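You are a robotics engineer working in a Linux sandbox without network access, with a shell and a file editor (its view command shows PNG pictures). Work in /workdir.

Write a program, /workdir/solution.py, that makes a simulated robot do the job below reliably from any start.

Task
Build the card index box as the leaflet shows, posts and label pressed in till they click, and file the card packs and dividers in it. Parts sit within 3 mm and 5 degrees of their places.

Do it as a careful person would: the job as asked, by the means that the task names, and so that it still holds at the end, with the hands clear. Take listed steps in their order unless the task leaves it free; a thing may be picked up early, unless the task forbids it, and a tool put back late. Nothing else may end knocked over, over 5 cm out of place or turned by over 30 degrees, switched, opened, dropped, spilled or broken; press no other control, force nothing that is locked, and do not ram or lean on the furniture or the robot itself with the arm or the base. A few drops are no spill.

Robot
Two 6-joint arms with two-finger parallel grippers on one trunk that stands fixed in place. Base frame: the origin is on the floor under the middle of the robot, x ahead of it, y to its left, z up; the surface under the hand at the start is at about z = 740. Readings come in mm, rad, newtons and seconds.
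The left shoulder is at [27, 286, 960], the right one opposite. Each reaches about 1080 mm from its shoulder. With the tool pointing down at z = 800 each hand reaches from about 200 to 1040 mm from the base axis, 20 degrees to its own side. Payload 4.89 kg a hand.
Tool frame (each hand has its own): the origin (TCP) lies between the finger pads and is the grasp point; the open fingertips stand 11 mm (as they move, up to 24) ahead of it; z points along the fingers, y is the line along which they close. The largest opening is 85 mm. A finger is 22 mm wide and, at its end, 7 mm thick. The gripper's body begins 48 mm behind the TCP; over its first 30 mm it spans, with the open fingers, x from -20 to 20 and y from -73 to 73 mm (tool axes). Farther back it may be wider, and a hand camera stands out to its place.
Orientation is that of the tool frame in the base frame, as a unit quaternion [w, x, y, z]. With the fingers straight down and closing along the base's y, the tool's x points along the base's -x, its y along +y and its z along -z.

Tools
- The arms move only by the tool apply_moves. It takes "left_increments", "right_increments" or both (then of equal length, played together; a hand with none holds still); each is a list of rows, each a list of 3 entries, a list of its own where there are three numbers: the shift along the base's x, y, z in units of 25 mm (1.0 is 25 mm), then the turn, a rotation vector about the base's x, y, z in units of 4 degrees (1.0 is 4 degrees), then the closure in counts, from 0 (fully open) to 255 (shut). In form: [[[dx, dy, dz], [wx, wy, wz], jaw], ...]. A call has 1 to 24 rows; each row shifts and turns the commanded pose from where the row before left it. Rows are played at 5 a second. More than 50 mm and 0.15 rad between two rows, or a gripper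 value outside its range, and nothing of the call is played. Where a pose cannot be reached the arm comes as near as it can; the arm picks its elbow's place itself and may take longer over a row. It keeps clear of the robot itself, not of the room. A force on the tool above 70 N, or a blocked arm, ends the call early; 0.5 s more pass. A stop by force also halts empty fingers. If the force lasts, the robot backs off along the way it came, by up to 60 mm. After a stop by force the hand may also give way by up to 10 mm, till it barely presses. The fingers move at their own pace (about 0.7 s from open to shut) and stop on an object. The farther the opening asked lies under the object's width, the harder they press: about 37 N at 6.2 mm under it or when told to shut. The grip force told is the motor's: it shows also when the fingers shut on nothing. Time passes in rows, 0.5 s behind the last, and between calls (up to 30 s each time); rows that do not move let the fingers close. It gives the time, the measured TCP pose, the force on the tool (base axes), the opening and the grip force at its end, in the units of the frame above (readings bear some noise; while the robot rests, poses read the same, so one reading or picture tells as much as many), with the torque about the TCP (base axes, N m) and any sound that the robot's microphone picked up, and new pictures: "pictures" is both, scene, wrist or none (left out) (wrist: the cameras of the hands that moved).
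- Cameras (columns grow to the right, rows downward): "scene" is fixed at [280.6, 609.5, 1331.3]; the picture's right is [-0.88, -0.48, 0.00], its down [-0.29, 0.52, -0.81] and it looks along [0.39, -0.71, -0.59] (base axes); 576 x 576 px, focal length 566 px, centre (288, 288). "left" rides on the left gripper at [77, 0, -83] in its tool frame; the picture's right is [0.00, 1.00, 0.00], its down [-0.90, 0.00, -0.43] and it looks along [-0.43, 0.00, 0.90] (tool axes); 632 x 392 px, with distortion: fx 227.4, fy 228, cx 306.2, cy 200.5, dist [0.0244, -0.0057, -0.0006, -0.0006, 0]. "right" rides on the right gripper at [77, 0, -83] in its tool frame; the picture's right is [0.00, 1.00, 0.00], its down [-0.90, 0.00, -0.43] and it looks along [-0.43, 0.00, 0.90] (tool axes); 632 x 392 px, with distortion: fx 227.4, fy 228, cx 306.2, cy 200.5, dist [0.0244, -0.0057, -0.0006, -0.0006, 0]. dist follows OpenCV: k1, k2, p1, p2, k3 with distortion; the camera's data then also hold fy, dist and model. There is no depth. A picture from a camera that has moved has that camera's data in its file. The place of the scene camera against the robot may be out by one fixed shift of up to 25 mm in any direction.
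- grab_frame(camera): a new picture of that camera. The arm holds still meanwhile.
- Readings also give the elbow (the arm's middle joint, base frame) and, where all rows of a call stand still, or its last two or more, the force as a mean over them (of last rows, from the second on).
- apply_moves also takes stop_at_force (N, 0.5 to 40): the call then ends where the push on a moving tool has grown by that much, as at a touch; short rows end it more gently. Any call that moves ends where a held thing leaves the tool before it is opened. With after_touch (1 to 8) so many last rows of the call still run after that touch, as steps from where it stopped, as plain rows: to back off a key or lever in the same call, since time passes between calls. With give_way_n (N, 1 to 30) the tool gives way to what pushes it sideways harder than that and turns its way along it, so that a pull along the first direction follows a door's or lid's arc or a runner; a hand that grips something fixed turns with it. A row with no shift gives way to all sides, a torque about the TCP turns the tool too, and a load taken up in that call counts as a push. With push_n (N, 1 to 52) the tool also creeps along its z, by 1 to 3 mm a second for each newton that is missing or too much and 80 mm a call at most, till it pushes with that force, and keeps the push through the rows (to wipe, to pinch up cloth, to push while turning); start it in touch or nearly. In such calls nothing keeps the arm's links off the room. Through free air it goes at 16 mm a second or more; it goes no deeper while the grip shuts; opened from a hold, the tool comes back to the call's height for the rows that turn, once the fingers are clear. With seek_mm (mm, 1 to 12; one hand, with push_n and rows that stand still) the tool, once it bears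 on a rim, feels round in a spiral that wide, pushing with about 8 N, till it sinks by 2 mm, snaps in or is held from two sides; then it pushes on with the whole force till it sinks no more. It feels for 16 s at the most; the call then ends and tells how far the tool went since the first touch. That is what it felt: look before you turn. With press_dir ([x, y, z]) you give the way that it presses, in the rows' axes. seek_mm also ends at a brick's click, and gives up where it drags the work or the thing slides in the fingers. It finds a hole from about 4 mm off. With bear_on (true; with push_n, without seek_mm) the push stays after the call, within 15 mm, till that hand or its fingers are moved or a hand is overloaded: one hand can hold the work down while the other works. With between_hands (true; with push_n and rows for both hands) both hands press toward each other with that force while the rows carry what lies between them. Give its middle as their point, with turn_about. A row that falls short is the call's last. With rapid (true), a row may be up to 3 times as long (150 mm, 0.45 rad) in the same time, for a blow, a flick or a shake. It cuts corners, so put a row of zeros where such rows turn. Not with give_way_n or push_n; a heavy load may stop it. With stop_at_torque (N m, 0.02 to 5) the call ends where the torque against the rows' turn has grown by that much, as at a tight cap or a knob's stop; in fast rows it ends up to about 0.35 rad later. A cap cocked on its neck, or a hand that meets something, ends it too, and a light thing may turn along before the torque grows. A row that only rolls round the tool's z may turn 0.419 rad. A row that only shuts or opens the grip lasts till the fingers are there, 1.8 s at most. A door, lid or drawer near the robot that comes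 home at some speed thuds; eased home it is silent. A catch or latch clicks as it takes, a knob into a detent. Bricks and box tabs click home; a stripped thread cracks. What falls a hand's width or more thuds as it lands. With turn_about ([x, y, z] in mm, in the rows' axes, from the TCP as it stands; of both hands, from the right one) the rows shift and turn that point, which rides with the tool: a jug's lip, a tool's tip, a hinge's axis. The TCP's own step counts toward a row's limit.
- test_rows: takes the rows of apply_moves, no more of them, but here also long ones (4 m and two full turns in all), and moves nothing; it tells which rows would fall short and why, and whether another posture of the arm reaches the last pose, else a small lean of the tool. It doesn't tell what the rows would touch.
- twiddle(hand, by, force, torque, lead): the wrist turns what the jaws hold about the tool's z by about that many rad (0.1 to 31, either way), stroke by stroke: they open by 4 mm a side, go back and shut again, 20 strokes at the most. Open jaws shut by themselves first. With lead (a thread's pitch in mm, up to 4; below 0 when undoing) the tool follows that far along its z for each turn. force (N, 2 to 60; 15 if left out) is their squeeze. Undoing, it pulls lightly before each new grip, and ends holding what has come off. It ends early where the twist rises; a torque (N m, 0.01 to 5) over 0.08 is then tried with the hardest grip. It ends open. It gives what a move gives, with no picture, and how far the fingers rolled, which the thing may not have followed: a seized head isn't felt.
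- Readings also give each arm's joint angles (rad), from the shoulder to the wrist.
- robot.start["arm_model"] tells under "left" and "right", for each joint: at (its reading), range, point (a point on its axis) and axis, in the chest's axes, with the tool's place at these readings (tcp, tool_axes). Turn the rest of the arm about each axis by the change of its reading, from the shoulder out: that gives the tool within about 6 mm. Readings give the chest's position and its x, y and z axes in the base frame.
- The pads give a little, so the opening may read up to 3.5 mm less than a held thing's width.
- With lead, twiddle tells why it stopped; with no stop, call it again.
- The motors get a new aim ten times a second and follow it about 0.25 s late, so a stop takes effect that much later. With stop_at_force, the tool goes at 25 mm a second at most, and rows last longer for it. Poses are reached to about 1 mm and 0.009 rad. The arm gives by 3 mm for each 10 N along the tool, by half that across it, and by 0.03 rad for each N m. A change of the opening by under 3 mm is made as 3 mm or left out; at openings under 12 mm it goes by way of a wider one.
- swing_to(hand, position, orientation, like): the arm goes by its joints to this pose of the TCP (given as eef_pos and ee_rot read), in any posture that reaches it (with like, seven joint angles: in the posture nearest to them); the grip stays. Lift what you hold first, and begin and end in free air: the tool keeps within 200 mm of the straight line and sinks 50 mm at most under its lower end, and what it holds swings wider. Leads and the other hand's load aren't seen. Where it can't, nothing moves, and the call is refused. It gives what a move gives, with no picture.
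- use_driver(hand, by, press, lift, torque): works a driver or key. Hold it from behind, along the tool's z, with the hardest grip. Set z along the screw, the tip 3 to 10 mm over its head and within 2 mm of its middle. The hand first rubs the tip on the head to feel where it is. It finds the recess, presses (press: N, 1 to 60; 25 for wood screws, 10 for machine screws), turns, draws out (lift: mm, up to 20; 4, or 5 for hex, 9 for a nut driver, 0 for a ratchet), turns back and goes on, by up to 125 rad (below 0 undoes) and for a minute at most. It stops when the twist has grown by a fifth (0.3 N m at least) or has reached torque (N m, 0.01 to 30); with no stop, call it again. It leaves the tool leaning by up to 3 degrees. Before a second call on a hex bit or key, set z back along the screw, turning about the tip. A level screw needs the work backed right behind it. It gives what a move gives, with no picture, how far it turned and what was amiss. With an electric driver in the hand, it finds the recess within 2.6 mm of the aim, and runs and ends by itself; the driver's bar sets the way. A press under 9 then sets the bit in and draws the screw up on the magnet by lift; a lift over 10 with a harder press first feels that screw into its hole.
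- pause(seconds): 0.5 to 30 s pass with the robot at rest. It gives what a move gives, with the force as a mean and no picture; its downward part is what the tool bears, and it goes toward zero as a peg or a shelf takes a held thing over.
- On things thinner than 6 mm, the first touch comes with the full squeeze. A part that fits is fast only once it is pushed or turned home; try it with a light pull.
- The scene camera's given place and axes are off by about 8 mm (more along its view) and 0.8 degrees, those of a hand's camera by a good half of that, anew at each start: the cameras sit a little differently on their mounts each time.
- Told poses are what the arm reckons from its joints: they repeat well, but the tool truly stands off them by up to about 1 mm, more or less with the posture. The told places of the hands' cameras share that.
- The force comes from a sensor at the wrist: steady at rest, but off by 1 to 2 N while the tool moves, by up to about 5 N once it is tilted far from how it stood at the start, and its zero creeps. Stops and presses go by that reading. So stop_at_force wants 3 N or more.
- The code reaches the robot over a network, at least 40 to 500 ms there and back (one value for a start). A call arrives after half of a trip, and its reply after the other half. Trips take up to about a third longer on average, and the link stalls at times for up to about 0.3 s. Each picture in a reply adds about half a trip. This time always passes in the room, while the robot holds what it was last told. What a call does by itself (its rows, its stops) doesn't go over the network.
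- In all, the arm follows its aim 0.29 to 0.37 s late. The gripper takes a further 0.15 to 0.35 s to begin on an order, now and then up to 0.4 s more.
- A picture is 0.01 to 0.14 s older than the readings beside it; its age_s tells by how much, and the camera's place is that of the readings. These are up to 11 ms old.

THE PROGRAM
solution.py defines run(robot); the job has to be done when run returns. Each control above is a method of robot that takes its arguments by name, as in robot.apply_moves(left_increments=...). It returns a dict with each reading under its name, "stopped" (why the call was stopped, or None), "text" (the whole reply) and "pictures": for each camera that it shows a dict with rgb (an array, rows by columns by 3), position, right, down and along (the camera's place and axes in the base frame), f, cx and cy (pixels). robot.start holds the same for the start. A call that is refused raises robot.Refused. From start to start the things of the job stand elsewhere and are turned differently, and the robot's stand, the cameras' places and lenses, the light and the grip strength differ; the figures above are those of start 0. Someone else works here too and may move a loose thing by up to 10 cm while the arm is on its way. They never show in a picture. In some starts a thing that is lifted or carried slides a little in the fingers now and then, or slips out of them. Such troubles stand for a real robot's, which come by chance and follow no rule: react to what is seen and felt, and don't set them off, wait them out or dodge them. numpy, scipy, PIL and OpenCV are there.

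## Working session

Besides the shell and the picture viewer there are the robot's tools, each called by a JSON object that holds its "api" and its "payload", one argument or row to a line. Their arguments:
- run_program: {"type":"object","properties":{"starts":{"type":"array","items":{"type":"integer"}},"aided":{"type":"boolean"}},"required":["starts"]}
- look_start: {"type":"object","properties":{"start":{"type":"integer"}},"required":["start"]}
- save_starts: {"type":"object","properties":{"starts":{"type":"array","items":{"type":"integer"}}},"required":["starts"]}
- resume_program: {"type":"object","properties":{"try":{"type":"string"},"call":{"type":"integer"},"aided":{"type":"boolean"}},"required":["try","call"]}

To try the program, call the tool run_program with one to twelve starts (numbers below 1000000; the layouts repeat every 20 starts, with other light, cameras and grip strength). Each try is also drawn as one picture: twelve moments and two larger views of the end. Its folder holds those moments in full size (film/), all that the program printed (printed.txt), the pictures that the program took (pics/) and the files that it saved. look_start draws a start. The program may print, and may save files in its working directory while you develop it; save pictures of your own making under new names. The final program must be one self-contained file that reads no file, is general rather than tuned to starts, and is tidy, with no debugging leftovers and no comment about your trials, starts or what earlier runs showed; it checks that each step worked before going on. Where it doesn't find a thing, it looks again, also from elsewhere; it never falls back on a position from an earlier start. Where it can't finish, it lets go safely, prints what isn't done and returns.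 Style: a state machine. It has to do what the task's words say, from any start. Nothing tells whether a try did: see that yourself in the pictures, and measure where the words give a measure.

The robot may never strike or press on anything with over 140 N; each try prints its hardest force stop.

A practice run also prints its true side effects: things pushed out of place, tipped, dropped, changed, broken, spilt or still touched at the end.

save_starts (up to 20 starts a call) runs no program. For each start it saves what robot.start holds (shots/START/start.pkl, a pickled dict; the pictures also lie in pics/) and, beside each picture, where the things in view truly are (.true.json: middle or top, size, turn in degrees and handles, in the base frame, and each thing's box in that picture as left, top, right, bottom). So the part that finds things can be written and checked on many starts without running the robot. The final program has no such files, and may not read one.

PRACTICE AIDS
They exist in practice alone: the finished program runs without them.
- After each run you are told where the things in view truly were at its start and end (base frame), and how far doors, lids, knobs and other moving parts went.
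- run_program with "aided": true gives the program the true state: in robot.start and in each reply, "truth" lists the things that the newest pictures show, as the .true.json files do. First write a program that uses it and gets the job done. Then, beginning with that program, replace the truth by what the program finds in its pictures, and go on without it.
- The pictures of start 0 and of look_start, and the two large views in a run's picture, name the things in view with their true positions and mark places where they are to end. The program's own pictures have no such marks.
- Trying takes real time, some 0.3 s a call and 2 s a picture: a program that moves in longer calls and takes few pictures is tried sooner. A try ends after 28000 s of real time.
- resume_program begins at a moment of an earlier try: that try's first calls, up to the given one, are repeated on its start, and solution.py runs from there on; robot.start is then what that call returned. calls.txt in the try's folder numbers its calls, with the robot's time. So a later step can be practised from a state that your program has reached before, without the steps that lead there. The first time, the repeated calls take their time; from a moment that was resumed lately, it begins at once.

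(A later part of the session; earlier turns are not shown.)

```bash
cd /workdir; cat src/c_vision.py; cat src/h_planning.py
```

```text
# --------------------------------------------------------------------------
# Seeing: shapes are fitted to the edges in a hand camera's picture
# --------------------------------------------------------------------------

PROFILE_STEP = 0.5  # pixels between the samples across an edge
SEARCH_CELL = 3.0  # mm between the places tried in a search over the table
FAINTEST_EDGE = 0.02  # change of colour per pixel, as a share of the brightness


def chroma(rgb):
    """Log red and log blue over green: a colour without its brightness."""
    logs = np.log(np.maximum(np.asarray(rgb, np.float32), 0) + 8)
    return logs[..., [0, 2]] - logs[..., [1]]


def has_paint(chromas, paint):
    along = chromas @ paint / length(paint)
    across = chromas @ [-paint[1], paint[0]] / length(paint)
    return (along > 0.4 * length(paint)) & (np.abs(across) < 0.4 * along + 0.02)


class View:
    """A picture, with the camera that took it and the things that may hide others in it."""

    def __init__(self, picture, tool, mount, gap, white, bodies):
        self.rgb = np.asarray(picture["rgb"], np.float32)
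        self.focal = np.array([picture["f"], picture.get("fy", picture["f"])], float)
        self.centre = np.array([picture["cx"], picture["cy"]], float)
        self.distortion = np.array(picture.get("dist", np.zeros(5)), float)
        self.tool, self.camera, self.gap, self.gripper = tool, tool @ mount, gap, gripper_shape(gap).boxes
        self.white, self.bodies = white, bodies
        self.is_mask = False

    @property
    def eye(self):
        return self.camera[:3, 3]

    def mask(self, paint):
        """The same view, bright where it shows this colour and black elsewhere."""
        chromas = chroma(cv2.GaussianBlur(self.rgb, (0, 0), 0.6)) - self.white
        level = np.clip(chromas @ paint / (paint @ paint) / 0.3 - 1.5, 0, 1) * has_paint(chromas, paint)
        view = copy.copy(self)
        view.rgb, view.is_mask = np.repeat(100 * level[..., None], 3, 2).astype(np.float32), True
        return view

    def project(self, points):
        """Pixels of points in the room, and whether they lie in the picture."""
        local = transform(inverse(self.camera), points)
        depth = np.maximum(local[..., 2], 1.0)
        x, y = np.clip(local[..., 0] / depth, -2, 2), np.clip(local[..., 1] / depth, -2, 2)
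        k1, k2, p1, p2, k3 = self.distortion
        r2 = x * x + y * y
        radial = 1 + r2 * (k1 + r2 * (k2 + r2 * k3))
        pixels = np.stack([x * radial + 2 * p1 * x * y + p2 * (r2 + 2 * x * x),
                           y * radial + p1 * (r2 + 2 * y * y) + 2 * p2 * x * y], -1) * self.focal + self.centre
        limit = np.array(self.rgb.shape[1::-1]) - 5
        return pixels, (local[..., 2] > 20) & np.all((pixels > 4) & (pixels < limit), -1)

    def pixel_rate(self, points, normals):
        """Pixels that each point moves along its normal for a millimetre along the room's axes."""
        pixels = self.project(points)[0]
        return np.stack([((self.project(points + 0.1 * axis)[0] - pixels) * normals).sum(1) * 10
                         for axis in np.eye(3)], 1)

    def rays(self, pixels):
        """Unit vectors in the room along which these pixels look."""
        level = cv2.undistortPoints(((pixels - self.centre) / self.focal).reshape(-1, 1, 2), np.eye(3), self.distortion)
        return unit(np.c_[level[:, 0], np.ones(len(level))] @ self.camera[:3, :3].T)

    def free_share(self, points, pose, boxes, margin):
        """How much of the line of sight to each point is free of the boxes: 1 if all of it."""
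        eye = transform(inverse(pose), self.eye)
        rays = transform(inverse(pose), points) - eye
        rays[np.abs(rays) < 1e-9] = 1e-9
        share = np.ones(len(points))
        for low, high in boxes:
            a, b = (low - margin - eye) / rays, (high + margin - eye) / rays
            enter, leave = np.minimum(a, b).max(1), np.maximum(a, b).min(1)
            share = np.where((enter < leave) & (leave > 0), np.minimum(share, enter), share)
        return share

    def sight(self, points, owner=None, own=True):
        """The same for all that is known to stand in the room."""
        shares = [self.free_share(points, body.pose, body.shape.boxes, -0.1 if body is owner else 0.6)
                  for body in self.bodies if body.known and (own or body is not owner)]
        return np.min([self.free_share(points, self.tool, self.gripper, 1.0), *shares], axis=0)

    def hidden(self, points, owner=None, own=True):
        return self.sight(points, owner, own) < 1

    def colours(self, pixels):
        pixels = pixels.astype(np.float32)
        return cv2.remap(self.rgb, pixels[..., 0], pixels[..., 1], cv2.INTER_CUBIC, borderMode=cv2.BORDER_REPLICATE)

    def paint_share(self, body, points=None):
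        """The share of a body's visible area, or of some points on it, that has its colour."""
        points = transform(body.pose, body.shape.inner if points is None else points)
        pixels, inside = self.project(points)
        inside &= ~self.hidden(points, body, own=False)
        if inside.sum() < 8:
            return 0.0
        return has_paint(chroma(self.colours(pixels[None, inside])[0]) - self.white, body.paint).mean()


class Edges:
    """The colour changes across the visible edges of some bodies, within `reach` pixels."""

    def __init__(self, view, bodies, reach):
        self.view = view
        columns = zip(*(self.visible(body) for body in bodies))
        self.points, tangents, dark, self.expected = (np.concatenate(column) for column in columns)
        pixels = view.project(self.points)[0]
        along = view.project(self.points + 0.2 * tangents)[0] - pixels
        along /= np.maximum(np.linalg.norm(along, axis=1, keepdims=True), 1e-9)
        self.normals = np.c_[-along[:, 1], along[:, 0]]
        self.rate = view.pixel_rate(self.points, self.normals)
        self.offsets = np.arange(-reach - 2, reach + 2.01, PROFILE_STEP)
        self.strength = np.zeros((len(pixels), len(self.offsets)))
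        if len(pixels):
            across = pixels[:, None] + self.normals[:, None] * self.offsets[:, None]
            profile = sum(view.colours(across + step * along[:, None]) for step in (-1, 0, 1)) / 3
            slope = gaussian_filter1d(profile, 1.2, axis=1, order=1, mode="nearest") / PROFILE_STEP
            grey = slope @ [0.3, 0.55, 0.15]
            self.strength = np.sqrt(grey ** 2 + 0.25 * ((slope - grey[..., None]) ** 2).sum(2))
            self.strength[grey * (self.rate * dark).sum(1)[:, None] > 0] = 0
            self.strength /= profile.mean((1, 2))[:, None] + 25

    def visible(self, body):
        shape, pose = body.shape, body.pose
        to_eye = transform(inverse(pose), self.view.eye) - shape.points
        to_eye /= np.linalg.norm(to_eye, axis=1, keepdims=True)
        front1, front2 = (shape.face1 * to_eye).sum(1) > 0, (shape.face2 * to_eye).sum(1) > 0
        outline, flat = front1 != front2, np.all(shape.face1 == shape.face2, 1)
        points = transform(pose, shape.points)
        keep = (front1 | front2) & self.view.project(points)[1] & (np.abs((shape.tangents * to_eye).sum(1)) < 0.985)
        keep[keep] = ~self.view.hidden(points[keep], body)
        dark = shape.dark * (outline | flat)[:, None]
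        if self.view.is_mask:
            keep, dark = keep & outline, shape.face1 + shape.face2
        return (points[keep], shape.tangents[keep] @ pose[:3, :3].T, dark[keep] @ pose[:3, :3].T,
                (outline | shape.marked)[keep])

    def jacobian(self, frame):
        """Pixels that each sample moves for a shift along and a turn about the frame's axes."""
        arms = self.points - frame[:3, 3]
        return np.c_[self.rate @ frame[:3, :3], np.cross(arms, self.rate) @ frame[:3, :3]]

    def peaks(self, reach):
        """For each sample, the offset and the strength of the most likely edge near it."""
        before, here, after = self.strength[:, :-2], self.strength[:, 1:-1], self.strength[:, 2:]
        offsets = self.offsets[1:-1]
        is_peak = (here > before) & (here >= after) & (here > FAINTEST_EDGE) & (np.abs(offsets) <= reach)
        merit = is_peak * np.sqrt(here) * np.exp(-(offsets / reach) ** 2)
        best = np.arange(len(here)), merit.argmax(1)
        bend = np.minimum(before[best] - 2 * here[best] + after[best], -1e-9)
        offset = offsets[best[1]] + PROFILE_STEP * np.clip((before[best] - after[best]) / (2 * bend), -0.5, 0.5)
        return offset, here[best] * is_peak[best]


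def count_edges(views, bodies):
    """How many edge samples the pictures show in place, and how many they should show."""
    found = expected = 0
    for view in views:
        edges = Edges(view, bodies, 1.5)
        offset, strength = edges.peaks(1.5)
        found += np.sum((strength > 0) & (np.abs(offset) < 0.8) & edges.expected)
        expected += edges.expected.sum()
    return found, expected


def support(views, bodies):
    """The share of the expected edge samples that the pictures show in place."""
    found, expected = count_edges(views, bodies)
    return found / (expected + 5)


def agreement(view, bodies, frame):
    """The same within a millimetre, and mainly along the frame's x or y, whichever agrees less."""
    edges = Edges(view, bodies, 3)
    offset, strength = edges.peaks(3)
    near = (strength > 0) & (np.abs(offset) < np.maximum(np.linalg.norm(edges.rate, axis=1), 0.8))
    weights = edges.expected[:, None] * (unit(edges.rate @ frame[:3, :2]) ** 2 + 0.25)
    return (near @ weights / (weights.sum(0) + 5)).min()


def scan(view, bodies, moved, spread, centre=np.eye(4)):
    """Moves a body to where the edges agree best, among poses spread about its own."""
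    spread = np.asarray(spread, float)
    frame = moved.pose @ centre
    probe = Edges(view, bodies, 0)
    if len(probe.points) < 10:
        return
    reach = min(np.percentile(np.abs(probe.jacobian(frame)) @ spread, 90), 40)
    edges = Edges(view, bodies, math.ceil(reach))
    jacobian = edges.jacobian(frame)[edges.expected]
    merit = edges.strength[edges.expected]
    merit = merit / (merit + 4 * FAINTEST_EDGE)
    cloud = qmc.Sobol(6, seed=0).random(2048) * 2 - 1
    best = np.zeros(6)
    for scale in (1.0, 0.25):
        blurred = maximum_filter1d(merit, 1 + 2 * round(reach * scale / 8), axis=1)
        steps = np.vstack([best, best + cloud * spread * scale])
        columns = np.rint((steps @ jacobian.T - edges.offsets[0]) / PROFILE_STEP).astype(int)
        scores = blurred[np.arange(len(merit)), np.clip(columns, 0, len(edges.offsets) - 1)].sum(1)
        best = steps[scores.argmax()]
    moved.local = moved.local @ centre @ from_vector(best) @ inverse(centre)


def fit(views, bodies, moved, sigma, spread=None, centre=np.eye(4)):
    """Fits the pose of one body to some pictures, by the edges of all the given bodies.

    `sigma` tells how far the pose may leave what it was, `spread` how far it is first
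    searched for; both are in the body's frame, moved to `centre`.  Gives the support."""
    prior = moved.local @ centre
    stiffness = 1 / np.asarray(sigma, float) ** 2
    if spread is not None:
        scan(views[0], bodies, moved, spread, centre)
    for reach in (3.0, 2.0, 1.5, 1.5):
        sets = [Edges(view, bodies, reach) for view in views]
        columns = zip(*((*edges.peaks(reach), edges.expected, edges.jacobian(moved.pose @ centre)) for edges in sets))
        offset, strength, expected, jacobian = (np.concatenate(column) for column in columns)
        if len(offset) < 10:
            return 0.0
        trust = np.where(expected, 1.0, 0.3) * strength / (strength + 2 * FAINTEST_EDGE)
        drift = to_vector(inverse(prior) @ moved.local @ centre)
        step = np.zeros(6)
        for _ in range(4):
            weight = trust / (1 + ((offset - jacobian @ step) / (0.25 * reach)) ** 2) / 0.6 ** 2
            normal = jacobian.T @ (jacobian * weight[:, None]) + np.diag(stiffness)
            step = np.linalg.solve(normal, jacobian.T @ (weight * offset) - stiffness * drift)
        moved.local = moved.local @ centre @ from_vector(step) @ inverse(centre)
    return support(views, bodies)


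def finger_offset(view):
    """How far the middle between the open fingers is seen beside the tool's axis."""
    view = copy.copy(view)
    view.gripper, view.bodies = [], []
    pads = Body("pads", pads_shape(view.gap), local=view.tool)
    fit([view], [pads], pads, (0.5, 2, 1, 1e-4, 1e-4, 1e-4), (0, 1.5, 0, 0, 0, 0))
    return (inverse(view.tool) @ pads.pose)[1, 3]


def search_grid(view):
    """Level points under the camera, SEARCH_CELL apart."""
    origin = view.eye[:2] + view.camera[:2, 2] * 150
    rows, columns = np.mgrid[-150:150, -150:150] * SEARCH_CELL
    return np.stack([origin[0] + columns, origin[1] + rows, np.zeros(rows.shape)], -1)


def best_poses(grid, scores_by_yaw, count):
    """The level poses with the highest scores, a little apart from each other."""
    best, best_yaw = np.full(grid.shape[:2], -np.inf), np.zeros(grid.shape[:2])
    for yaw, score in scores_by_yaw:
        best_yaw[score > best] = yaw
        best = np.maximum(best, score)
    poses = []
    for _ in range(count):
        row, column = np.unravel_index(best.argmax(), best.shape)
        poses.append(shift(*grid[row, column]) @ turn(z=best_yaw[row, column]))
        best[max(row - 5, 0):row + 6, max(column - 5, 0):column + 6] = -np.inf
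    return poses


def outline_matches(view, body, count):
    """Level moves of a body, from the origin, that put its top's outline on edges of its colour."""
    grid = search_grid(view)
    points = grid + transform(body.pose, [0, 0, body.shape.size[2]])
    pixels, inside = view.project(points)
    inside &= view.free_share(points.reshape(-1, 3), view.tool, view.gripper, 4.0).reshape(inside.shape) == 1
    feature = chroma(view.colours(pixels)) @ body.paint / length(body.paint)
    feature -= 0.7 * np.log(np.maximum(view.colours(pixels).mean(2), 0) + 8)
    slope = np.stack(np.gradient(cv2.GaussianBlur(feature, (0, 0), 1.0))[::-1], -1)
    slope *= (inside / (np.linalg.norm(slope, axis=2) + 0.05))[..., None]
    slope = cv2.GaussianBlur(slope.astype(np.float32), (0, 0), 1.0)

    half = body.shape.size[:2] / 2
    radius = math.ceil(length(half) / SEARCH_CELL) + 3
    y, x = np.mgrid[-radius:radius + 1, -radius:radius + 1] * SEARCH_CELL

    def score(yaw):
        u, v = x * math.cos(yaw) + y * math.sin(yaw), y * math.cos(yaw) - x * math.sin(yaw)
        mask = np.clip(0.5 - np.maximum(np.abs(u) - half[0], np.abs(v) - half[1]) / SEARCH_CELL, 0, 1)
        template = np.stack(np.gradient(mask)[::-1], -1).astype(np.float32)
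        return np.pad(cv2.matchTemplate(slope, template, cv2.TM_CCORR), radius)

    return best_poses(grid, ((yaw, score(yaw)) for yaw in np.arange(0, 180, 3) * DEG), count)


def paint_matches(view, bodies, count):
    """Level moves of some bodies, from the origin, that put most of them on their own colours."""
    grid, border = search_grid(view), 80
    chromas = chroma(cv2.GaussianBlur(view.rgb, (0, 0), 0.7)) - view.white
    samples = []
    for body in bodies:
        mask = cv2.GaussianBlur(has_paint(chromas, body.paint).astype(np.float32), (0, 0), 1.5)
        for point in transform(body.pose, body.shape.inner[:64 // 2 ** (len(bodies) // 3)]):
            pixels, inside = view.project(grid + [0, 0, point[2]])
            layer = cv2.remap(mask, pixels.astype(np.float32), None, cv2.INTER_LINEAR) * inside
            samples.append((point, np.pad(layer, border)))

    def score(yaw):
        total, spin = np.zeros(grid.shape[:2], np.float32), turn(z=yaw)
        for point, layer in samples:
            column, row = np.rint(transform(spin, point)[:2] / SEARCH_CELL).astype(int) + border
            total += layer[row:row + len(total), column:column + len(total)]
        return total

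    return best_poses(grid, ((yaw, score(yaw)) for yaw in np.arange(0, 360, 3) * DEG), count)


def solve_mount(samples, mount, table):
    """Hand-eye calibration from pairs of (tool pose, pose of the base in the camera).

    Gives the camera's pose in the tool, the base's pose and the largest misfit in mm."""
    first = samples[-1][0] @ mount @ samples[-1][1]
    base = levelled(first, table)

    def misfits(x):
        cameras = (base @ from_vector(x[6:]) @ inverse(seen) for _, seen in samples)
        tools = (camera @ inverse(mount @ from_vector(x[:6])) for camera in cameras)
        return np.array([to_vector(inverse(told) @ tool) for (told, _), tool in zip(samples, tools)])

    def residuals(x):
        return np.r_[(misfits(x) / np.repeat([0.25, 0.0015], 3)).ravel(),
                     x / np.r_[6, 6, 6, 0.015, 0.015, 0.015, 50, 50, 1.0, 0.003, 0.003, 1]]

    x = least_squares(residuals, np.zeros(12), x_scale=np.tile(np.repeat([1, 0.005], 3), 2)).x
    worst = np.linalg.norm(misfits(x)[:, :3], axis=1).max()
    return mount @ from_vector(x[:6]), base @ from_vector(x[6:]), worst


# --------------------------------------------------------------------------
# Planning how to take a fallen part, and how to pass it to the other hand
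# --------------------------------------------------------------------------

STEEPEST = 50 * DEG  # tilt of a tool that reaches for a fallen part
LEAFLET_BEHIND, LEAFLET_LEAN = 172.0, 25 * DEG  # it stands this far behind the middle of the racks
DRAG_GAP = 16.0  # between the fingertips that slide a part
MEETING = (440.0, 0.0, 900.0)  # over bare table, where the hands pass a part on


@dataclass
class Grip:
    """A way to hold a part."""
    tool: np.ndarray  # in the part's frame
    width: float
    opening: float
    depth: float  # how far the fingertips reach past the part's near side
    cost: float = 0.0
    fit_for_use: bool = False  # the part can be put in as it is held


def hand_boxes(width, opening):
    """The room that a hand needs to come along its z with this opening, and to shut on this width."""
    tip, half = fingertip_reach(width), opening / 2
    boxes = [((-22, -half / 2 - 54, -300), (22, half / 2 + 54, tip - 62)),
             ((-48, -48, -300), (48, 48, -85)), ((40, -28, -300), (105, 28, -65))]
    for side in (-1, 1):
        for x, out, back, front in ((12, 8, 15, 0), (12, 15, 40, 15), (20, 33, 62, 36)):
            low, high = sorted((side * (width / 2 + 0.5), side * (half + out)))
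            boxes.append(((-x, low, tip - back), (x, high, tip - front)))
    return np.array(boxes, float)


def clearance(tools, boxes, obstacles):
    """For each tool pose, how far its boxes stay from the obstacles, which are (pose, box)."""
    centres, halves = boxes.mean(1), (boxes[:, 1] - boxes[:, 0]) / 2
    result = np.full(len(tools), np.inf)
    for pose, (low, high) in obstacles:
        axes = pose[:3, :3].T @ tools[:, :3, :3]
        middle = np.einsum("nij,ni->nj", tools[:, :3, :3], transform(pose, (low + high) / 2) - tools[:, :3, 3])
        crossed = np.cross(np.eye(3)[:, None], axes[:, None]).reshape(-1, 9, 3) + 1e-6
        lines = unit(np.concatenate([np.broadcast_to(np.eye(3), axes.shape), axes, crossed], 1))
        apart = np.abs(lines @ (middle[:, None] - centres).transpose(0, 2, 1)) - np.abs(lines) @ halves.T
        apart -= (np.abs(lines @ axes.transpose(0, 2, 1)) @ (high - low) / 2)[..., None]
        result = np.minimum(result, apart.max(1).min(1))
    return result


def floors(kit):
    """The table, the racks and the base, a little lower than they are: fingertips may touch them."""
    table = np.eye(4), np.array([(0, -FAR, 0), (2 * FAR, FAR, TABLE - 1.5)])
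    return [table] + [(shift(z=-1.5) @ holder.pose, holder.shape.boxes[0]) for holder in kit.holders]


def things(kit, part):
    """The leaflet and the other parts."""
    leaflet = shift(kit.back, 0, TABLE) @ turn(y=LEAFLET_LEAN), np.array([(0, -300, 0), (50, 300, 310)])
    return [leaflet] + [(other.pose, box) for other in kit.others(part) for box in other.shape.boxes]


def grips_across(part, axis, opening):
    """Ways to hold a part with the fingers closing along one of its axes."""
    size, closing = part.shape.core, np.eye(3)[axis]
    for way in (sign * np.eye(3)[other] for other in range(3) if other != axis for sign in (-1, 1)):
        aside = np.cross(closing, way)
        span, extent = abs(size @ aside) / 2, abs(size @ way)
        offsets = np.linspace(-1, 1, 2 * int(span / 7) + 1) * max(span - 7, 0)
        for offset, depth, tilt, roll in product(offsets, (1, 4, 9, 15), (0, 20, -20, 40, -40), (0, math.pi)):
            tool = shift(*part.shape.middle + aside * offset + way * (depth - extent / 2))
            tool[:3, :3] = np.c_[aside, closing, way]
            tool = tool @ turn(y=tilt * DEG) @ turn(z=roll) @ shift(z=-fingertip_reach(size[axis]))
            pinch = min(depth, extent) * min(span, 11)
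            cost = 1.0 + 2 / math.sqrt(pinch) + abs(offset) / 150 + (tilt / 80) ** 2 + 0.5 * (depth > extent + 3)
            yield Grip(tool, size[axis], opening, depth, cost + 1.0 * (part.kind is DIVIDER and axis != 1))


def ways_to_hold(part):
    """Lists of grips, each with one width and opening."""
    for axis, play in product(np.flatnonzero(part.shape.core < WIDEST - 4), (12, 6)):
        width = part.shape.core[axis]
        grips = list(grips_across(part, axis, min(width + play, WIDEST)))
        if axis == 1:
            grips += [Grip(tool, width, width + play, part.kind.depth, fit_for_use=True) for tool in part.grips()]
        yield grips


def meeting(giver, taker, part, grip):
    """Where the giver shows a part to the taker: the giver's pose, and the taker's in the part's frame.

    If the giver's grip is fit for use, the taker only looks at the part's face."""
    width, middle = part.shape.size[1], shift(*part.shape.middle)
    takers = part.grips()
    if grip.fit_for_use:
        takers = [middle @ turn(x=side * 90 * DEG) @ turn(z=roll) @ DOWN for side in (1, -1) for roll in (0, math.pi)]
    else:
        held = [(grip.tool, box) for box in hand_boxes(grip.width, grip.opening)]
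        gaps = clearance(np.array(takers), hand_boxes(width, width + 14), held)
        takers = [tool for tool, gap in zip(takers, gaps) if gap > 3 and -0.8 < tool[:3, 2] @ grip.tool[:3, 2] < 0.4]
    options, seat = [], giver.kit.base.pose @ part.seat
    for tool, yaw in product(takers, np.arange(-45, 46, 15) * DEG):
        up, across = unit(-tool[:3, 2] - grip.tool[:3, 2]), unit(tool[:3, 2] - grip.tool[:3, 2]) * giver.sign
        pose = shift(*MEETING) @ turn(z=yaw)
        pose[:3, :3] = pose[:3, :3] @ [np.cross(across, up), across, up]
        pose = pose @ inverse(middle)
        last = (giver, seat @ grip.tool) if grip.fit_for_use else (taker, seat @ tool)
        stations = ((giver, pose @ grip.tool), (taker, pose @ tool), last)
        if all(hand.reaches(at) for hand, at in stations):
            strain = sum(max(abs(hand.roll(at)), 135 * DEG) for hand, at in stations)
            options.append((strain + 0.3 * abs(yaw), pose @ grip.tool, tool))
    return min(options, key=lambda option: option[0])[1:] if options else None


def plan_grip(hand, taker, part, failed):
    """The best grip at a part as it lies, not much like those that have failed; None if there is none."""
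    ranked = []
    for grips in ways_to_hold(part):
        grips = [grip for grip in grips if (part.pose @ grip.tool)[2, 2] < -math.cos(STEEPEST)]
        if not grips:
            continue
        tools, boxes = part.pose @ np.array([grip.tool for grip in grips]), hand_boxes(grips[0].width, grips[0].opening)
        own = clearance(tools, boxes, [(part.pose, box) for box in part.shape.boxes])
        below, beside = clearance(tools, boxes, floors(hand.kit)), clearance(tools, boxes, things(hand.kit, part))
        costs = 1.5 * (1 + tools[:, 2, 2]) + np.maximum(3 - below, 0) / 10 + np.maximum(1 - beside / 6, 0) ** 2
        costs += 3 / (grips[0].opening - grips[0].width)
        for tool in failed:
            near = np.linalg.norm(tools[:, :3, 3] - tool[:3, 3], axis=1) < 12
            costs += near & (tools[:, :3, 2] @ tool[:3, 2] > 0.96)
        gaps = np.min([own, below, beside], 0)
        ranked += [(grip.cost + cost, grip) for grip, cost, gap in zip(grips, costs, gaps) if gap > 0]
    grips = [grip for _, grip in sorted(ranked, key=lambda entry: entry[0]) if hand.reaches(part.pose @ grip.tool)]
    return next((grip for grip in grips if meeting(hand, taker, part, grip)), grips[0] if grips else None)


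def plan_drag(hand, part):
    """Where to press on a part, and the step by which to slide it to more room; None if there is none."""
    shape, up = part.shape, np.abs(part.pose[2, :3]).argmax()
    face = np.eye(3)[up] * np.sign(part.pose[2, up]) / 2
    spots = [np.roll([0, a, b], up) for a, b in ((0, 0), (0.25, 0), (-0.25, 0), (0, 0.25), (0, -0.25))]
    points = transform(part.pose, shape.middle + (face + spots) * shape.core) + EZ * fingertip_reach(DRAG_GAP)
    tools = [shift(*point) @ turn(z=yaw * DEG) @ DOWN for point in points for yaw in (0, 45, -45, 90, -90)]
    holders, others, options = floors(hand.kit)[1:], things(hand.kit, part), []
    for angle in np.arange(0, 360, 15) * DEG:
        steps = np.array([shift(far * math.cos(angle), far * math.sin(angle)) for far in range(0, 161, 10)])
        below, beside = (clearance(steps @ part.pose, np.array(shape.boxes), each) for each in (holders, others))
        graze = np.minimum.accumulate(np.min([gaps - min(gaps[0], 0) for gaps in (below, beside)], 0).clip(max=0))
        gains = np.minimum(beside, 50) + np.minimum(below, 20) + 2 * graze - np.arange(len(steps))
        paths = (steps @ np.array(tools)[:, None]).reshape(-1, 4, 4)
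        clear = clearance(paths, hand_boxes(DRAG_GAP, DRAG_GAP), holders + others).reshape(len(tools), -1) > 1
        for number, index in zip(*np.nonzero(np.logical_and.accumulate(clear & (graze > -9), axis=1))):
            options.append((gains[index] - gains[0] - 0.2 * number, tools[number], steps[index]))
    for gain, tool, step in sorted(options, key=lambda option: -option[0]):
        if gain > 0 and hand.reaches(tool) and hand.reaches(step @ tool):
            return tool, step
    return None
```

```bash
cd /workdir; awk '/^GAUGE pink pack @854/{f=1} f{print} /^FEEL/{if(f) c++} c>=1&&/^(CARRY|SHOW)/{exit}' runs/041_start216/trace.txt | cut -c1-230 | head -90; grep -n "pink pack @" runs/041_start216/trace.txt | head -60
```

```text
GAUGE pink pack @854
   #855 t2224 r 10 {'stop_at_force': 5} [624.7 -27.3 856. ] e [ 0.07 -1.04  0.  ] F [ 0.   0.  -1.8] T [-0.03  0.04  0.  ] gap 22.1 40.4  
   #856 t2225 r 2  [625.2 -26.  851.9] e [ 0.2  -0.84 -0.15] F [ 0.  -0.5 -1.6] T [0.06 0.03 0.01] gap 22.1 40.1  
    at [-0.2  -6.34 15.15  6.48 -0.03 -0.07]
   #857 t2230 r 22 {'stop_at_force': 4} [627.  -26.1 842.9] e [ 0.29 -0.99  5.91] F [ 0.2 -0.1  0.3] T [0.04 0.05 0.02] gap 22.1 40.3 stopped in row 18 (right hand): touch; the commanded pose no {'stopped in row 18 (right hand)': 
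    at [-0.04 -4.55  6.15  6.48 -0.03 -0.07]
   #858 t2231 r 1  [627.  -26.1 842.9] e [0. 0. 0.] F [ 0.2 -0.2 -0.2] T [0.06 0.05 0.02] gap 22.1 40.2  
    look 124
      fit pink pack 1 sup 0.67 [-0.35 -0.    0.07 -0.    0.09  0.  ]
      fit pink pack 1 sup 0.74 [ 1.08  0.    0.1  -0.    0.13 -0.  ]
      fit pink pack 1 sup 0.67 [ 1.33  0.01  0.08 -0.    0.11 -0.  ]
      fit pink pack 1 sup 0.30 [-0.16  0.02  0.06 -0.    0.08 -0.01]
      fit pink pack 1 sup 0.52 [-0.18 -0.02  0.07  0.    0.09  0.01]
      fit pink pack 1 sup 0.71 [ 1.01 -0.03  0.06  0.    0.08  0.01]
      fit pink pack 1 sup 0.81 [ 0.93 -0.01  0.01  0.    0.    0.  ]
      fit pink pack 1 sup 0.80 [ 0.77  0.   -0.02 -0.   -0.03 -0.  ]
      fit pink pack 1 sup 0.71 [ 0.55 -0.   -0.02  0.   -0.03  0.  ]
      fit pink pack 1 sup 0.62 [ 0.3  -0.   -0.02  0.   -0.02  0.  ]
      fit pink pack 1 sup 0.62 [ 0.03 -0.01 -0.    0.   -0.01  0.01]
      fit pink pack 1 sup 0.62 [-0.16  0.01 -0.03 -0.   -0.04 -0.  ]
      fit pink pack 1 sup 0.62 [-0.35  0.01 -0.05 -0.   -0.06 -0.  ]
      fit pink pack 1 sup 0.55 [-0.57  0.01 -0.05  0.   -0.07 -0.  ]
      fit pink pack 1 sup 0.52 [-0.8   0.   -0.05  0.   -0.07 -0.  ]
      fit pink pack 1 sup 0.50 [-1.02 -0.01 -0.06  0.   -0.07  0.  ]
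      fit pink pack 1 sup 0.26 [-0.03  0.   -0.02  0.   -0.03 -0.  ]
      fit pink pack 1 sup 0.21 [-0.05 -0.01 -0.01  0.   -0.01  0.  ]
      fit pink pack 1 sup 0.20 [-0.06 -0.03  0.01  0.    0.01  0.01]
      fit pink pack 1 sup 0.22 [-0.06 -0.05  0.02  0.    0.02  0.01]
      fit pink pack 1 sup 0.26 [-0.04 -0.05  0.01  0.    0.01  0.01]
      fit pink pack 1 sup 0.23 [-0.01 -0.04 -0.    0.   -0.    0.01]
ALIGN pink pack @858
   #859 t2232 r 2  [630.9 -25.6 849.5] e [ 0.13 -0.12 -0.82] F [ 0.  -0.2 -2.3] T [ 0.    0.03 -0.03] gap 22.1 40.2  
   #860 t2234 r 1  [630.8 -25.6 849.9] e [ 0.03 -0.12 -0.42] F [ 0.3 -0.6 -2.1] T [ 0.06  0.06 -0.02] gap 22.1 39.7  
    look 125
      fit pink pack 1 sup 0.75 [ 0.12 -0.02 -0.01 -0.   -0.01  0.01]
      fit base 8 sup 0.51 [ 0.25  0.35 -0.12  0.    0.    0.27]
      fit base 8 sup 0.48 [ 0.12  0.37 -0.13  0.    0.    0.19]
  -> off seat [-1.02 -1.37 13.1   6.39  0.13 -0.21]
INSERT pink pack @860
   #861 t2236 r 2  [632.3 -27.1 844.1] e [ 0.1  -1.17 -0.11] F [ 0.2  0.2 -1.9] T [-0.05  0.07 -0.02] gap 22.1 40.1  
   #862 t2237 r 2  [631.9 -25.5 844.1] e [-0.21 -0.65 -0.17] F [ 0.7 -0.9 -1.4] T [ 0.08  0.12 -0.01] gap 22.1 40.3  
   #863 t2238 r 2  [632.5 -26.1 844.4] e [ 0.07 -0.92 -0.03] F [ 0.5  0.2 -1.3] T [-0.02  0.13 -0.02] gap 22.1 39.8  
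   #864 t2240 r 2  [632.3 -25.4 844.3] e [ 0.13 -0.88 -0.17] F [ 0.3 -0.7 -1. ] T [ 0.06  0.1  -0.01] gap 22.1 40.2  
    at [-0.04  0.18  5.84  6.29 -0.21 -0.1 ]
   #865 t2241 r 11 {'stop_at_force': 5} [632.5 -25.3 844.3] e [-0.47 -0.78  7.13] F [-0.1 -0.2  0.4] T [0.05 0.02 0.  ] gap 22.1 40.8 stopped in row 6 (right hand): touch; the commanded pose now {'stopped in row 6 (right hand)': "
    at [-0.5   0.5   6.02  6.37  0.03 -0.1 ]
FEEL pink pack @865
   #866 t2243 r 2  [631.7 -25.9 844. ] e [-0.43 -0.09 -0.27] F [ 0.7 -0.6 -1.8] T [0.07 0.14 0.01] gap 22.1 40.2  
   #867 t2244 r 2  [632.6 -25.6 843.9] e [-0.07 -0.24 -0.81] F [ 0.7  0.  -1.2] T [-0.02  0.12 -0.01] gap 22.1 40.2  
   #868 t2245 r 2  [631.5 -24.8 844.7] e [-0.82  0.65 -0.43] F [ 0.2  0.  -1.8] T [-0.02  0.07 -0.02] gap 22.1 40.2  
   #869 t2247 r 2  [633.4 -26.5 844.5] e [ 0.21 -0.29 -0.31] F [ 0.7 -0.4 -2.1] T [ 0.02  0.13 -0.01] gap 22.1 40.1  
   #870 t2248 r 2  [631.8 -24.9 844.1] e [-0.36  0.38 -0.59] F [ 0.2  0.  -1.9] T [-0.04  0.07 -0.01] gap 22.1 40.2  
   #871 t2250 r 2  [632.3 -25.9 844.4] e [-0.42  0.05 -0.57] F [ 0.6  0.1 -2.1] T [-0.03  0.13 -0.01] gap 22.1 40.7  
    at [ 0.33  0.04  6.01  6.21 -0.12 -0.1 ]
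   #872 t2251 r 11 {'stop_at_force': 5} [632.7 -25.9 844.2] e [-0.83  0.03  6.69] F [ 0.3 -0.1  0.2] T [0.02 0.07 0.01] gap 22.1 39.9 stopped in row 6 (right hand): touch; the commanded pose now {'stopped in row 6 (right hand)': "
    at [ 0.23  0.87  5.86  6.46 -0.05 -0.18]
   #873 t2253 r 2  [631.8 -26.7 844.2] e [-0.17 -0.2  -0.13] F [ 0.1  0.  -2.1] T [-0.04  0.06 -0.01] gap 22.1 40.2  
   #874 t2254 r 2  [631.8 -26.8 844. ] e [-0.58 -0.5  -0.45] F [ 0.5  0.4 -1.8] T [-0.07  0.11 -0.01] gap 22.1 40.1  
   #875 t2255 r 2  [633.1 -26.2 844.1] e [ 0.3  -0.2  -0.67] F [ 0.7  0.2 -1.8] T [-0.05  0.14 -0.03] gap 22.1 40.5  
   #876 t2257 r 2  [631.2 -26.1 844.9] e [-0.71  0.2  -0.09] F [ 0.2 -0.3 -2. ] T [ 0.04  0.05 -0.01] gap 22.1 40.3  
   #877 t2258 r 2  [632.7 -26.8 844.1] e [-0.22 -0.11 -0.31] F [ 0.4 -0.3 -1.2] T [0.05 0.1  0.02] gap 22.1 40.2  
   #878 t2259 r 2  [632.5 -26.4 844.1] e [ 0.07 -0.01 -0.53] F [ 0.3 -0.3 -2.1] T [ 0.03  0.06 -0.01] gap 22.1 39.8  
    at [ 0.84  0.46  5.7   6.37 -0.13 -0.1 ]
   #879 t2261 r 11 {'stop_at_force': 5} [632.8 -26.2 844.1] e [-0.43  0.18  6.62] F [ 0.3 -0.3  0. ] T [0.04 0.06 0.  ] gap 22.1 39.8 stopped in row 6 (right hand): touch; the commanded pose now {'stopped in row 6 (right hand)': "
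    at [ 0.54  0.89  5.76  6.45 -0.05 -0.1 ]
   #880 t2262 r 2  [631.4 -25.  844. ] e [-0.58 -0.11 -0.33] F [ 0.6  0.2 -2.4] T [-0.05  0.12 -0.02] gap 22.1 40.5  
   #881 t2264 r 2  [631.8 -25.2 844.4] e [-0.87 -0.54 -0.32] F [ 0.1  0.3 -2. ] T [-0.06  0.06 -0.01] gap 22.1 40.2  
   #882 t2265 r 2  [632.9 -24.9 844.4] e [-0.06 -0.67 -0.3 ] F [-0.1 -0.5 -1.3] T [0.04 0.05 0.  ] gap 22.1 40.2  
   #883 t2266 r 2  [631.6 -24.3 843.9] e [-0.56 -0.19 -0.79] F [ 0.4 -0.2 -1.5] T [ 0.01  0.09 -0.01] gap 22.1 40.2  
   #884 t2268 r 2  [632.3 -25.2 844.8] e [-0.35 -0.62 -0.37] F [ 0.9 -0.3 -2. ] T [0.02 0.17 0.  ] gap 22.1 39.9  
   #885 t2269 r 2  [632.  -24.  844.6] e [-0.44  0.15 -0.16] F [ 0.2 -0.4 -1.9] T [ 0.04  0.07 -0.01] gap 22.1 39.8  
    at [-1.57  0.05  6.2   6.37 -0.13 -0.1 ]
   #886 t2271 r 12 {'stop_at_force': 5} [632.1 -24.1 844.1] e [-1.2   0.03  6.99] F [ 0.2 -0.2 -0.1] T [0.05 0.06 0.  ] gap 22.1 39.9 stopped in row 7 (right hand): touch; the commanded pose now {'stopped in row 7 (right hand)': "
    at [-1.71  0.14  5.82  6.37  0.03 -0.1 ]
   #887 t2272 r 2  [633.  -26.5 844.4] e [ 0.37 -0.71  0.08] F [ 0.3 -0.3 -2.2] T [0.02 0.09 0.  ] gap 22.1 40.5  
   #888 t2274 r 2  [632.6 -24.8 843.8] e [ 0.22  0.17 -0.5 ] F [ 0.5 -0.8 -2.4] T [0.08 0.11 0.  ] gap 22.1 40.4  
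   #889 t2275 r 2  [632.4 -26.4 845. ] e [-0.12 -0.56  0.12] F [ 0.1 -0.3 -1.9] T [0.03 0.04 0.  ] gap 22.1 40.5  
   #890 t2276 r 2  [632.3 -25.6 844.2] e [-0.57 -0.49 -0.06] F [ 0.2 -0.4 -2.2] T [0.03 0.07 0.01] gap 22.1 40.0  
   #891 t2278 r 2  [633.4 -26.3 844.1] e [ 0.08 -1.12 -0.34] F [ 0.2 -1.  -0.3] T [-0.02  0.05  0.  ] gap 22.1 40.5  
   #892 t2279 r 2  [632.1 -24.8 844.8] e [-0.56 -0.25  0.08] F [ 0.3  0.2 -1.8] T [-0.04  0.08 -0.01] gap 22.1 40.2  
    at [-0.89 -0.    6.46  6.29 -0.05 -0.1 ]
   #893 t2281 r 12 {'stop_at_force': 5} [633.1 -24.6 844. ] e [-0.44 -0.08  7.19] F [ 0.  -0.4  0.3] T [0.05 0.02 0.  ] gap 22.1 40.7 stopped in row 6 (right hand): touch; the commanded pose now {'stopped in row 6 (right hand)': "
    at [-1.18  1.12  5.72  6.37  0.03 -0.1 ]
   #894 t2283 r 2  [631.  -26.6 844. ] e [-0.64 -0.77 -0.21] F [ 0.2  0.1 -2.2] T [-0.03  0.07 -0.01] gap 22.1 40.3  
   #895 t2284 r 2  [631.6 -25.3 844.1] e [-0.66 -0.48 -0.44] F [ 0.4 -0.2 -2.1] T [ 0.02  0.09 -0.01] gap 22.1 40.2  
    at [-0.29 -0.4   5.7   6.37 -0.13 -0.1 ]
   #896 t2286 r 11 {'stop_at_force': 5} [631.8 -25.2 843.9] e [-1.26 -0.39  6.52] F [ 0.3 -0.2  0. ] T [0.05 0.08 0.  ] gap 22.1 40.0 stopped in row 6 (right hand): touch; the commanded pose now {'stopped in row 6 (right hand)': "
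    at [-0.63 -0.2   5.62  6.37  0.03 -0.1 ]
   #897 t2287 r 2  [632.  -26.3 844.2] e [-0.54 -0.52 -0.11] F [ 0.3  0.  -1.9] T [-0.02  0.08 -0.01] gap 22.1 40.5  
   #898 t2288 r 2  [633.1 -25.  847.3] e [ 0.19 -0.05  2.72] F [ 0.1 -1.2  2.4] T [0.03 0.01 0.  ] gap 22.1 40.8  
1064:FIND pink pack @816
1072:GRASP pink pack @818
1080:LOST pink pack @824
1084:LOCATE pink pack @827
1104:PICK_UP pink pack @835
1115:SHOW pink pack @844
1128:CARRY pink pack @852
1135:GAUGE pink pack @854
1165:ALIGN pink pack @858
1173:INSERT pink pack @860
1181:FEEL pink pack @865
1270:CARRY pink pack @923
1277:GAUGE pink pack @925
1283:ALIGN pink pack @928
1291:INSERT pink pack @930
1301:FEEL pink pack @937
1376:SHOW pink pack @993
1389:CARRY pink pack @1001
1396:GAUGE pink pack @1003
1426:ALIGN pink pack @1007
1434:INSERT pink pack @1009
1444:FEEL pink pack @1016
1512:CARRY pink pack @1053
1519:GAUGE pink pack @1055
1525:ALIGN pink pack @1058
1533:INSERT pink pack @1060
1539:FEEL pink pack @1063
1612:SHOW pink pack @1117
1625:CARRY pink pack @1125
1632:GAUGE pink pack @1127
1638:ALIGN pink pack @1130
1646:INSERT pink pack @1132
1656:FEEL pink pack @1139
1727:CARRY pink pack @1179
1734:GAUGE pink pack @1181
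1740:ALIGN pink pack @1184
1748:INSERT pink pack @1186
1753:FEEL pink pack @1188
1818:SHOW pink pack @1234
1831:CARRY pink pack @1242
1838:GAUGE pink pack @1244
1844:ALIGN pink pack @1247
1852:INSERT pink pack @1249
1857:FEEL pink pack @1251
1937:CARRY pink pack @1300
```

```bash
cd /workdir/dev; cat show.py; python3 show.py 041_start216 124,125 2; sed -n 1104,1135p ../runs/041_start216/trace.txt | cut -c1-200; sed -n 1376,1445p ../runs/041_start216/trace.txt | grep -v "fit pink" | cut -c1-200
```

```text
from lib import *
# show.py run i,j,k [Z] [x0,y0,x1,y1]
g=Log(sys.argv[1]); Z=int(sys.argv[3]) if len(sys.argv)>3 else 2
crop=[int(a) for a in sys.argv[4].split(',')] if len(sys.argv)>4 else None
ims=[g.show(int(i),Z,crop) for i in sys.argv[2].split(',')]
tile(ims,'/workdir/pics/a.png',max(1,min(len(ims),2000//ims[0].shape[1])))
PICK_UP pink pack @835
    plan USE o34 d12 tip [42.  0. 64.] tilt 5 clr 63.4 52.3 at [ 770.63 -270.51  840.93]
   #836 t2175 r 18  [ 770.9 -267.8  889.9] e [-0.08 -1.23 -0.88] F [ 0.8 -0.2 -0.2] T [ 0.09  0.12 -0.03] gap 34.1 0.1  
   #837 t2176 r 3  [ 770.8 -267.7  890.2] e [-0.18 -1.13 -0.58] F [ 0.7 -0.4 -0.5] T [ 0.12  0.11 -0.02] gap 34.1 0.0  
   #838 t2178 r 3 {'stop_at_force': 6} [ 770.5 -269.7  862.2] e [-0.28 -0.92 -0.66] F [ 0.6 -0.3 -0.1] T [ 0.09  0.11 -0.02] gap 34.1 0.0  
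   #839 t2179 r 1  [ 770.4 -269.6  862.4] e [-0.38 -0.82 -0.46] F [ 0.7 -0.3  0.2] T [ 0.11  0.12 -0.01] gap 34.1 0.0  
   #840 t2183 r 13 {'stop_at_force': 4} [ 770.8 -271.5  837.5] e [ 0.18 -0.77 -0.59] F [ 0.5 -0.5  0. ] T [ 0.12  0.11 -0.01] gap 34.1 0.0  
   #841 t2184 r 1  [ 770.8 -271.5  837.5] e [ 0.18 -0.78 -0.74] F [ 0.7 -0.6 -0.2] T [ 0.15  0.12 -0.01] gap 34.1 0.1  
   #842 t2187 r 4  [ 770.8 -271.5  837.5] e [ 0.18 -0.78 -0.74] F [ 0.4 -0.3  0.2] T [ 0.04  0.12 -0.01] gap 22.1 40.6  
   #843 t2189 r 7 {'stop_at_force': 10} [ 770.9 -272.   863.1] e [ 0.28 -1.28 -0.14] F [ 0.9  0.1 -2.4] T [-0.05  0.14 -0.05] gap 22.1 40.1  
   #844 t2191 r 3  [ 770.9 -272.   863.1] e [ 0.28 -1.28 -0.14] F [ 1.   0.2 -2.4] T [-0.06  0.15 -0.05] gap 22.1 40.4  
SHOW pink pack @844
   #845 t2196 r 21  [483.1 -36.6 934.8] e [ 1.1  -1.29 -0.51] F [-1.   0.  -2.2] T [ 0.11 -0.14 -0.1 ] gap 22.1 40.0  
   #846 t2200 l 14  [441.1 103.2 937.8] e [0.51 0.96 0.86] F [-1.6 -0.5 -0.8] T [-0.04 -0.18  0.22] gap 84.7 0.1  
   #847 t2202 l 1  [440.8 102.7 937.5] e [0.21 0.46 0.56] F [-2.1 -0.4 -0.9] T [-0.05 -0.22  0.26] gap 84.7 0.0  
    look 120
   #848 t2203 l 2  [440.7  66.6 972.8] e [ 0.26 -0.32  0.47] F [-2.6 -0.1 -1.2] T [-0.14 -0.25  0.3 ] gap 84.7 0.1  
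   #849 t2204 l 1  [440.6  66.8 972.6] e [ 0.16 -0.12  0.27] F [-2.6  0.  -1. ] T [-0.11 -0.24  0.3 ] gap 84.7 0.2  
    look 121
   #850 t2206 l 2  [ 440.2   31.5 1008.5] e [-0.08 -0.1   0.78] F [-2.8  0.2 -0.8] T [-0.12 -0.26  0.31] gap 84.7 0.0  
   #851 t2207 l 1  [ 440.4   31.6 1008.3] e [0.12 0.   0.58] F [-2.5  0.2 -1. ] T [-0.14 -0.25  0.29] gap 84.7 0.0  
    look 122
    in hand True sup 0.91 [ 1.35  0.1  -0.36  0.04  0.34  0.14]
   #852 t2212 l 15  [ 599.5  419.9 1120.4] e [-0.5 -0.1  0.4] F [-0.8 -1.3 -0.5] T [ 0.17 -0.09  0.01] gap 84.7 0.0  
CARRY pink pack @852
   #853 t2217 r 19  [620.6 -29.  954.5] e [ 0.85 -1.47 -0.48] F [ 0.3 -0.6 -1.9] T [ 0.05  0.08 -0.02] gap 22.1 40.6  
   #854 t2218 r 1  [620.6 -29.  954.6] e [ 0.85 -1.47 -0.38] F [ 0.2 -0.6 -1.9] T [ 0.04  0.07 -0.02] gap 22.1 40.2  
    look 123
      fit pink pack 1 sup 0.87 [ 0.73 -0.05  0.02 -0.    0.03  0.02]
      fit base 8 sup 0.82 [-0.35 -0.88 -0.06  0.   -0.    0.01]
      fit base 8 sup 0.82 [-0.35 -0.88 -0.06  0.   -0.    0.01]
GAUGE pink pack @854
SHOW pink pack @993
   #994 t2448 r 21  [481.2 -35.8 935.1] e [-0.8  -0.49 -0.21] F [-1.6 -0.4 -2.2] T [ 0.19 -0.16 -0.15] gap 22.1 40.0  
   #995 t2452 l 14  [435.2 103.3 938.2] e [-0.94 -0.45  0.55] F [-1.9  0.  -0.8] T [-0.08 -0.19  0.23] gap 84.7 0.1  
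   #996 t2453 l 1  [435.5 103.2 938.3] e [-0.64 -0.55  0.65] F [-1.5 -0.4 -0.6] T [ 0.   -0.13  0.2 ] gap 84.7 0.1  
    look 129
   #997 t2455 l 2  [438.3  68.6 972.8] e [ 0.53  0.28 -0.1 ] F [-2.1  0.7 -0.7] T [-0.14 -0.19  0.24] gap 84.7 0.0  
   #998 t2456 l 1  [438.3  68.7 972.6] e [ 0.53  0.38 -0.3 ] F [-1.9  0.3 -0.8] T [-0.1  -0.17  0.22] gap 84.7 0.1  
    look 130
   #999 t2457 l 2  [ 439.7   32.7 1009.1] e [ 0.3  -0.2   0.95] F [-2.6 -0.7 -1.8] T [-0.1  -0.27  0.29] gap 84.7 0.0  
   #1000 t2458 l 1  [ 439.6   32.8 1008.8] e [ 0.2  -0.1   0.65] F [-2.4  0.  -1.7] T [-0.15 -0.23  0.26] gap 84.7 0.0  
    look 131
    in hand True sup 0.92 [ 0.69 -0.04 -2.39  0.35 -1.76 -0.04]
   #1001 t2464 l 15  [ 600.9  420.3 1121.3] e [0.9 0.3 1.3] F [-0.7 -0.9  0.1] T [ 0.13 -0.1   0.  ] gap 84.7 0.1  
CARRY pink pack @1001
   #1002 t2469 r 19  [619.  -28.  955.4] e [-0.51 -0.49  0.41] F [-0.4 -0.2 -1.5] T [-0.01  0.03 -0.02] gap 22.1 39.7  
   #1003 t2470 r 1  [618.9 -28.  955.3] e [-0.61 -0.49  0.31] F [ 0.  -0.3 -1.6] T [ 0.03  0.06 -0.01] gap 22.1 40.4  
    look 132
      fit base 8 sup 0.82 [-0.46 -0.33 -0.05  0.    0.   -0.23]
      fit base 8 sup 0.82 [-0.46 -0.33 -0.05  0.    0.   -0.23]
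GAUGE pink pack @1003
   #1004 t2475 r 10 {'stop_at_force': 5} [624.3 -26.9 855.6] e [-0.41 -0.69 -0.49] F [-0.1 -0.2 -1.8] T [ 0.02  0.05 -0.01] gap 22.1 40.4  
   #1005 t2477 r 2  [625.4 -26.7 852.8] e [-0.06 -1.25  0.17] F [ 0.2  0.2 -1.7] T [-0.05  0.06  0.  ] gap 22.1 40.5  
    at [ 0.54 -6.02 15.97  6.57 -0.03 -0.19]
   #1006 t2481 r 23 {'stop_at_force': 4} [627.2 -26.3 842.8] e [-0.09 -0.9   6.04] F [ 0.2 -0.2 -0.3] T [0.06 0.07 0.03] gap 22.1 40.5 stopped in row 19 (right hand): touch; the commanded pose no {'st
    at [ 0.2  -4.21  5.97  6.57 -0.03 -0.19]
   #1007 t2482 r 1  [627.2 -26.3 842.8] e [0. 0. 0.] F [ 0.4 -0.3 -0.4] T [0.08 0.1  0.03] gap 22.1 39.6  
    look 133
ALIGN pink pack @1007
   #1008 t2484 r 2  [630.5 -26.  849.3] e [-0.39 -0.49 -0.92] F [ 0.   0.3 -2. ] T [-0.06  0.04 -0.02] gap 22.1 40.5  
   #1009 t2485 r 1  [630.4 -26.1 849.8] e [-0.49 -0.59 -0.42] F [ 0.1  0.2 -2.2] T [-0.05  0.04 -0.02] gap 22.1 40.6  
    look 134
      fit base 8 sup 0.58 [ 0.56  0.29 -0.14  0.   -0.    0.22]
      fit base 8 sup 0.58 [ 0.55  0.29 -0.14  0.   -0.    0.22]
  -> off seat [-0.76 -1.94 13.2   6.48  0.18  0.16]
INSERT pink pack @1009
   #1010 t2487 r 2  [632.8 -26.6 844.1] e [ 0.59 -0.23  0.06] F [ 0.4 -0.5 -1.2] T [ 0.04  0.09 -0.01] gap 22.1 40.2  
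   #1011 t2488 r 2  [632.4 -25.7 843.9] e [ 0.52  0.13 -0.22] F [-0.2  0.4 -1.3] T [-0.01  0.03  0.01] gap 22.1 40.2  
   #1012 t2490 r 2  [631.8 -26.4 844.6] e [-0.13 -0.5   0.06] F [ 0.8  0.3 -1.7] T [-0.05  0.18 -0.02] gap 22.1 40.4  
   #1013 t2491 r 2  [632.7 -26.1 844.1] e [ 0.11 -0.78 -0.15] F [ 0.1  0.1 -1.7] T [-0.03  0.08 -0.01] gap 22.1 40.3  
   #1014 t2492 r 2  [632.2 -25.  844.2] e [ 0.27  0.4  -0.09] F [ 0.2 -1.  -1.6] T [0.08 0.08 0.  ] gap 22.1 40.5  
   #1015 t2494 r 2  [631.9 -26.7 843.9] e [ 0.12 -0.12 -0.32] F [ 0.4 -0.6 -1.4] T [ 0.01  0.11 -0.02] gap 22.1 39.5  
    at [ 0.52 -0.05  5.75  6.46  0.04 -0.08]
   #1016 t2496 r 11 {'stop_at_force': 5} [632.  -26.6 843.9] e [-0.59 -0.05  6.88] F [ 0.4  0.  -0.1] T [ 0.02  0.09 -0.02] gap 22.1 40.4 stopped in row 5 (right hand): touch; the commanded pose now {
    at [ 0.42  0.05  5.75  6.46  0.04 -0.08]
FEEL pink pack @1016
   #1017 t2497 r 2  [632.2 -26.8 844.1] e [ 0.16 -0.62 -0.04] F [ 0.3 -0.5 -2. ] T [0.05 0.09 0.  ] gap 22.1 40.4  
```

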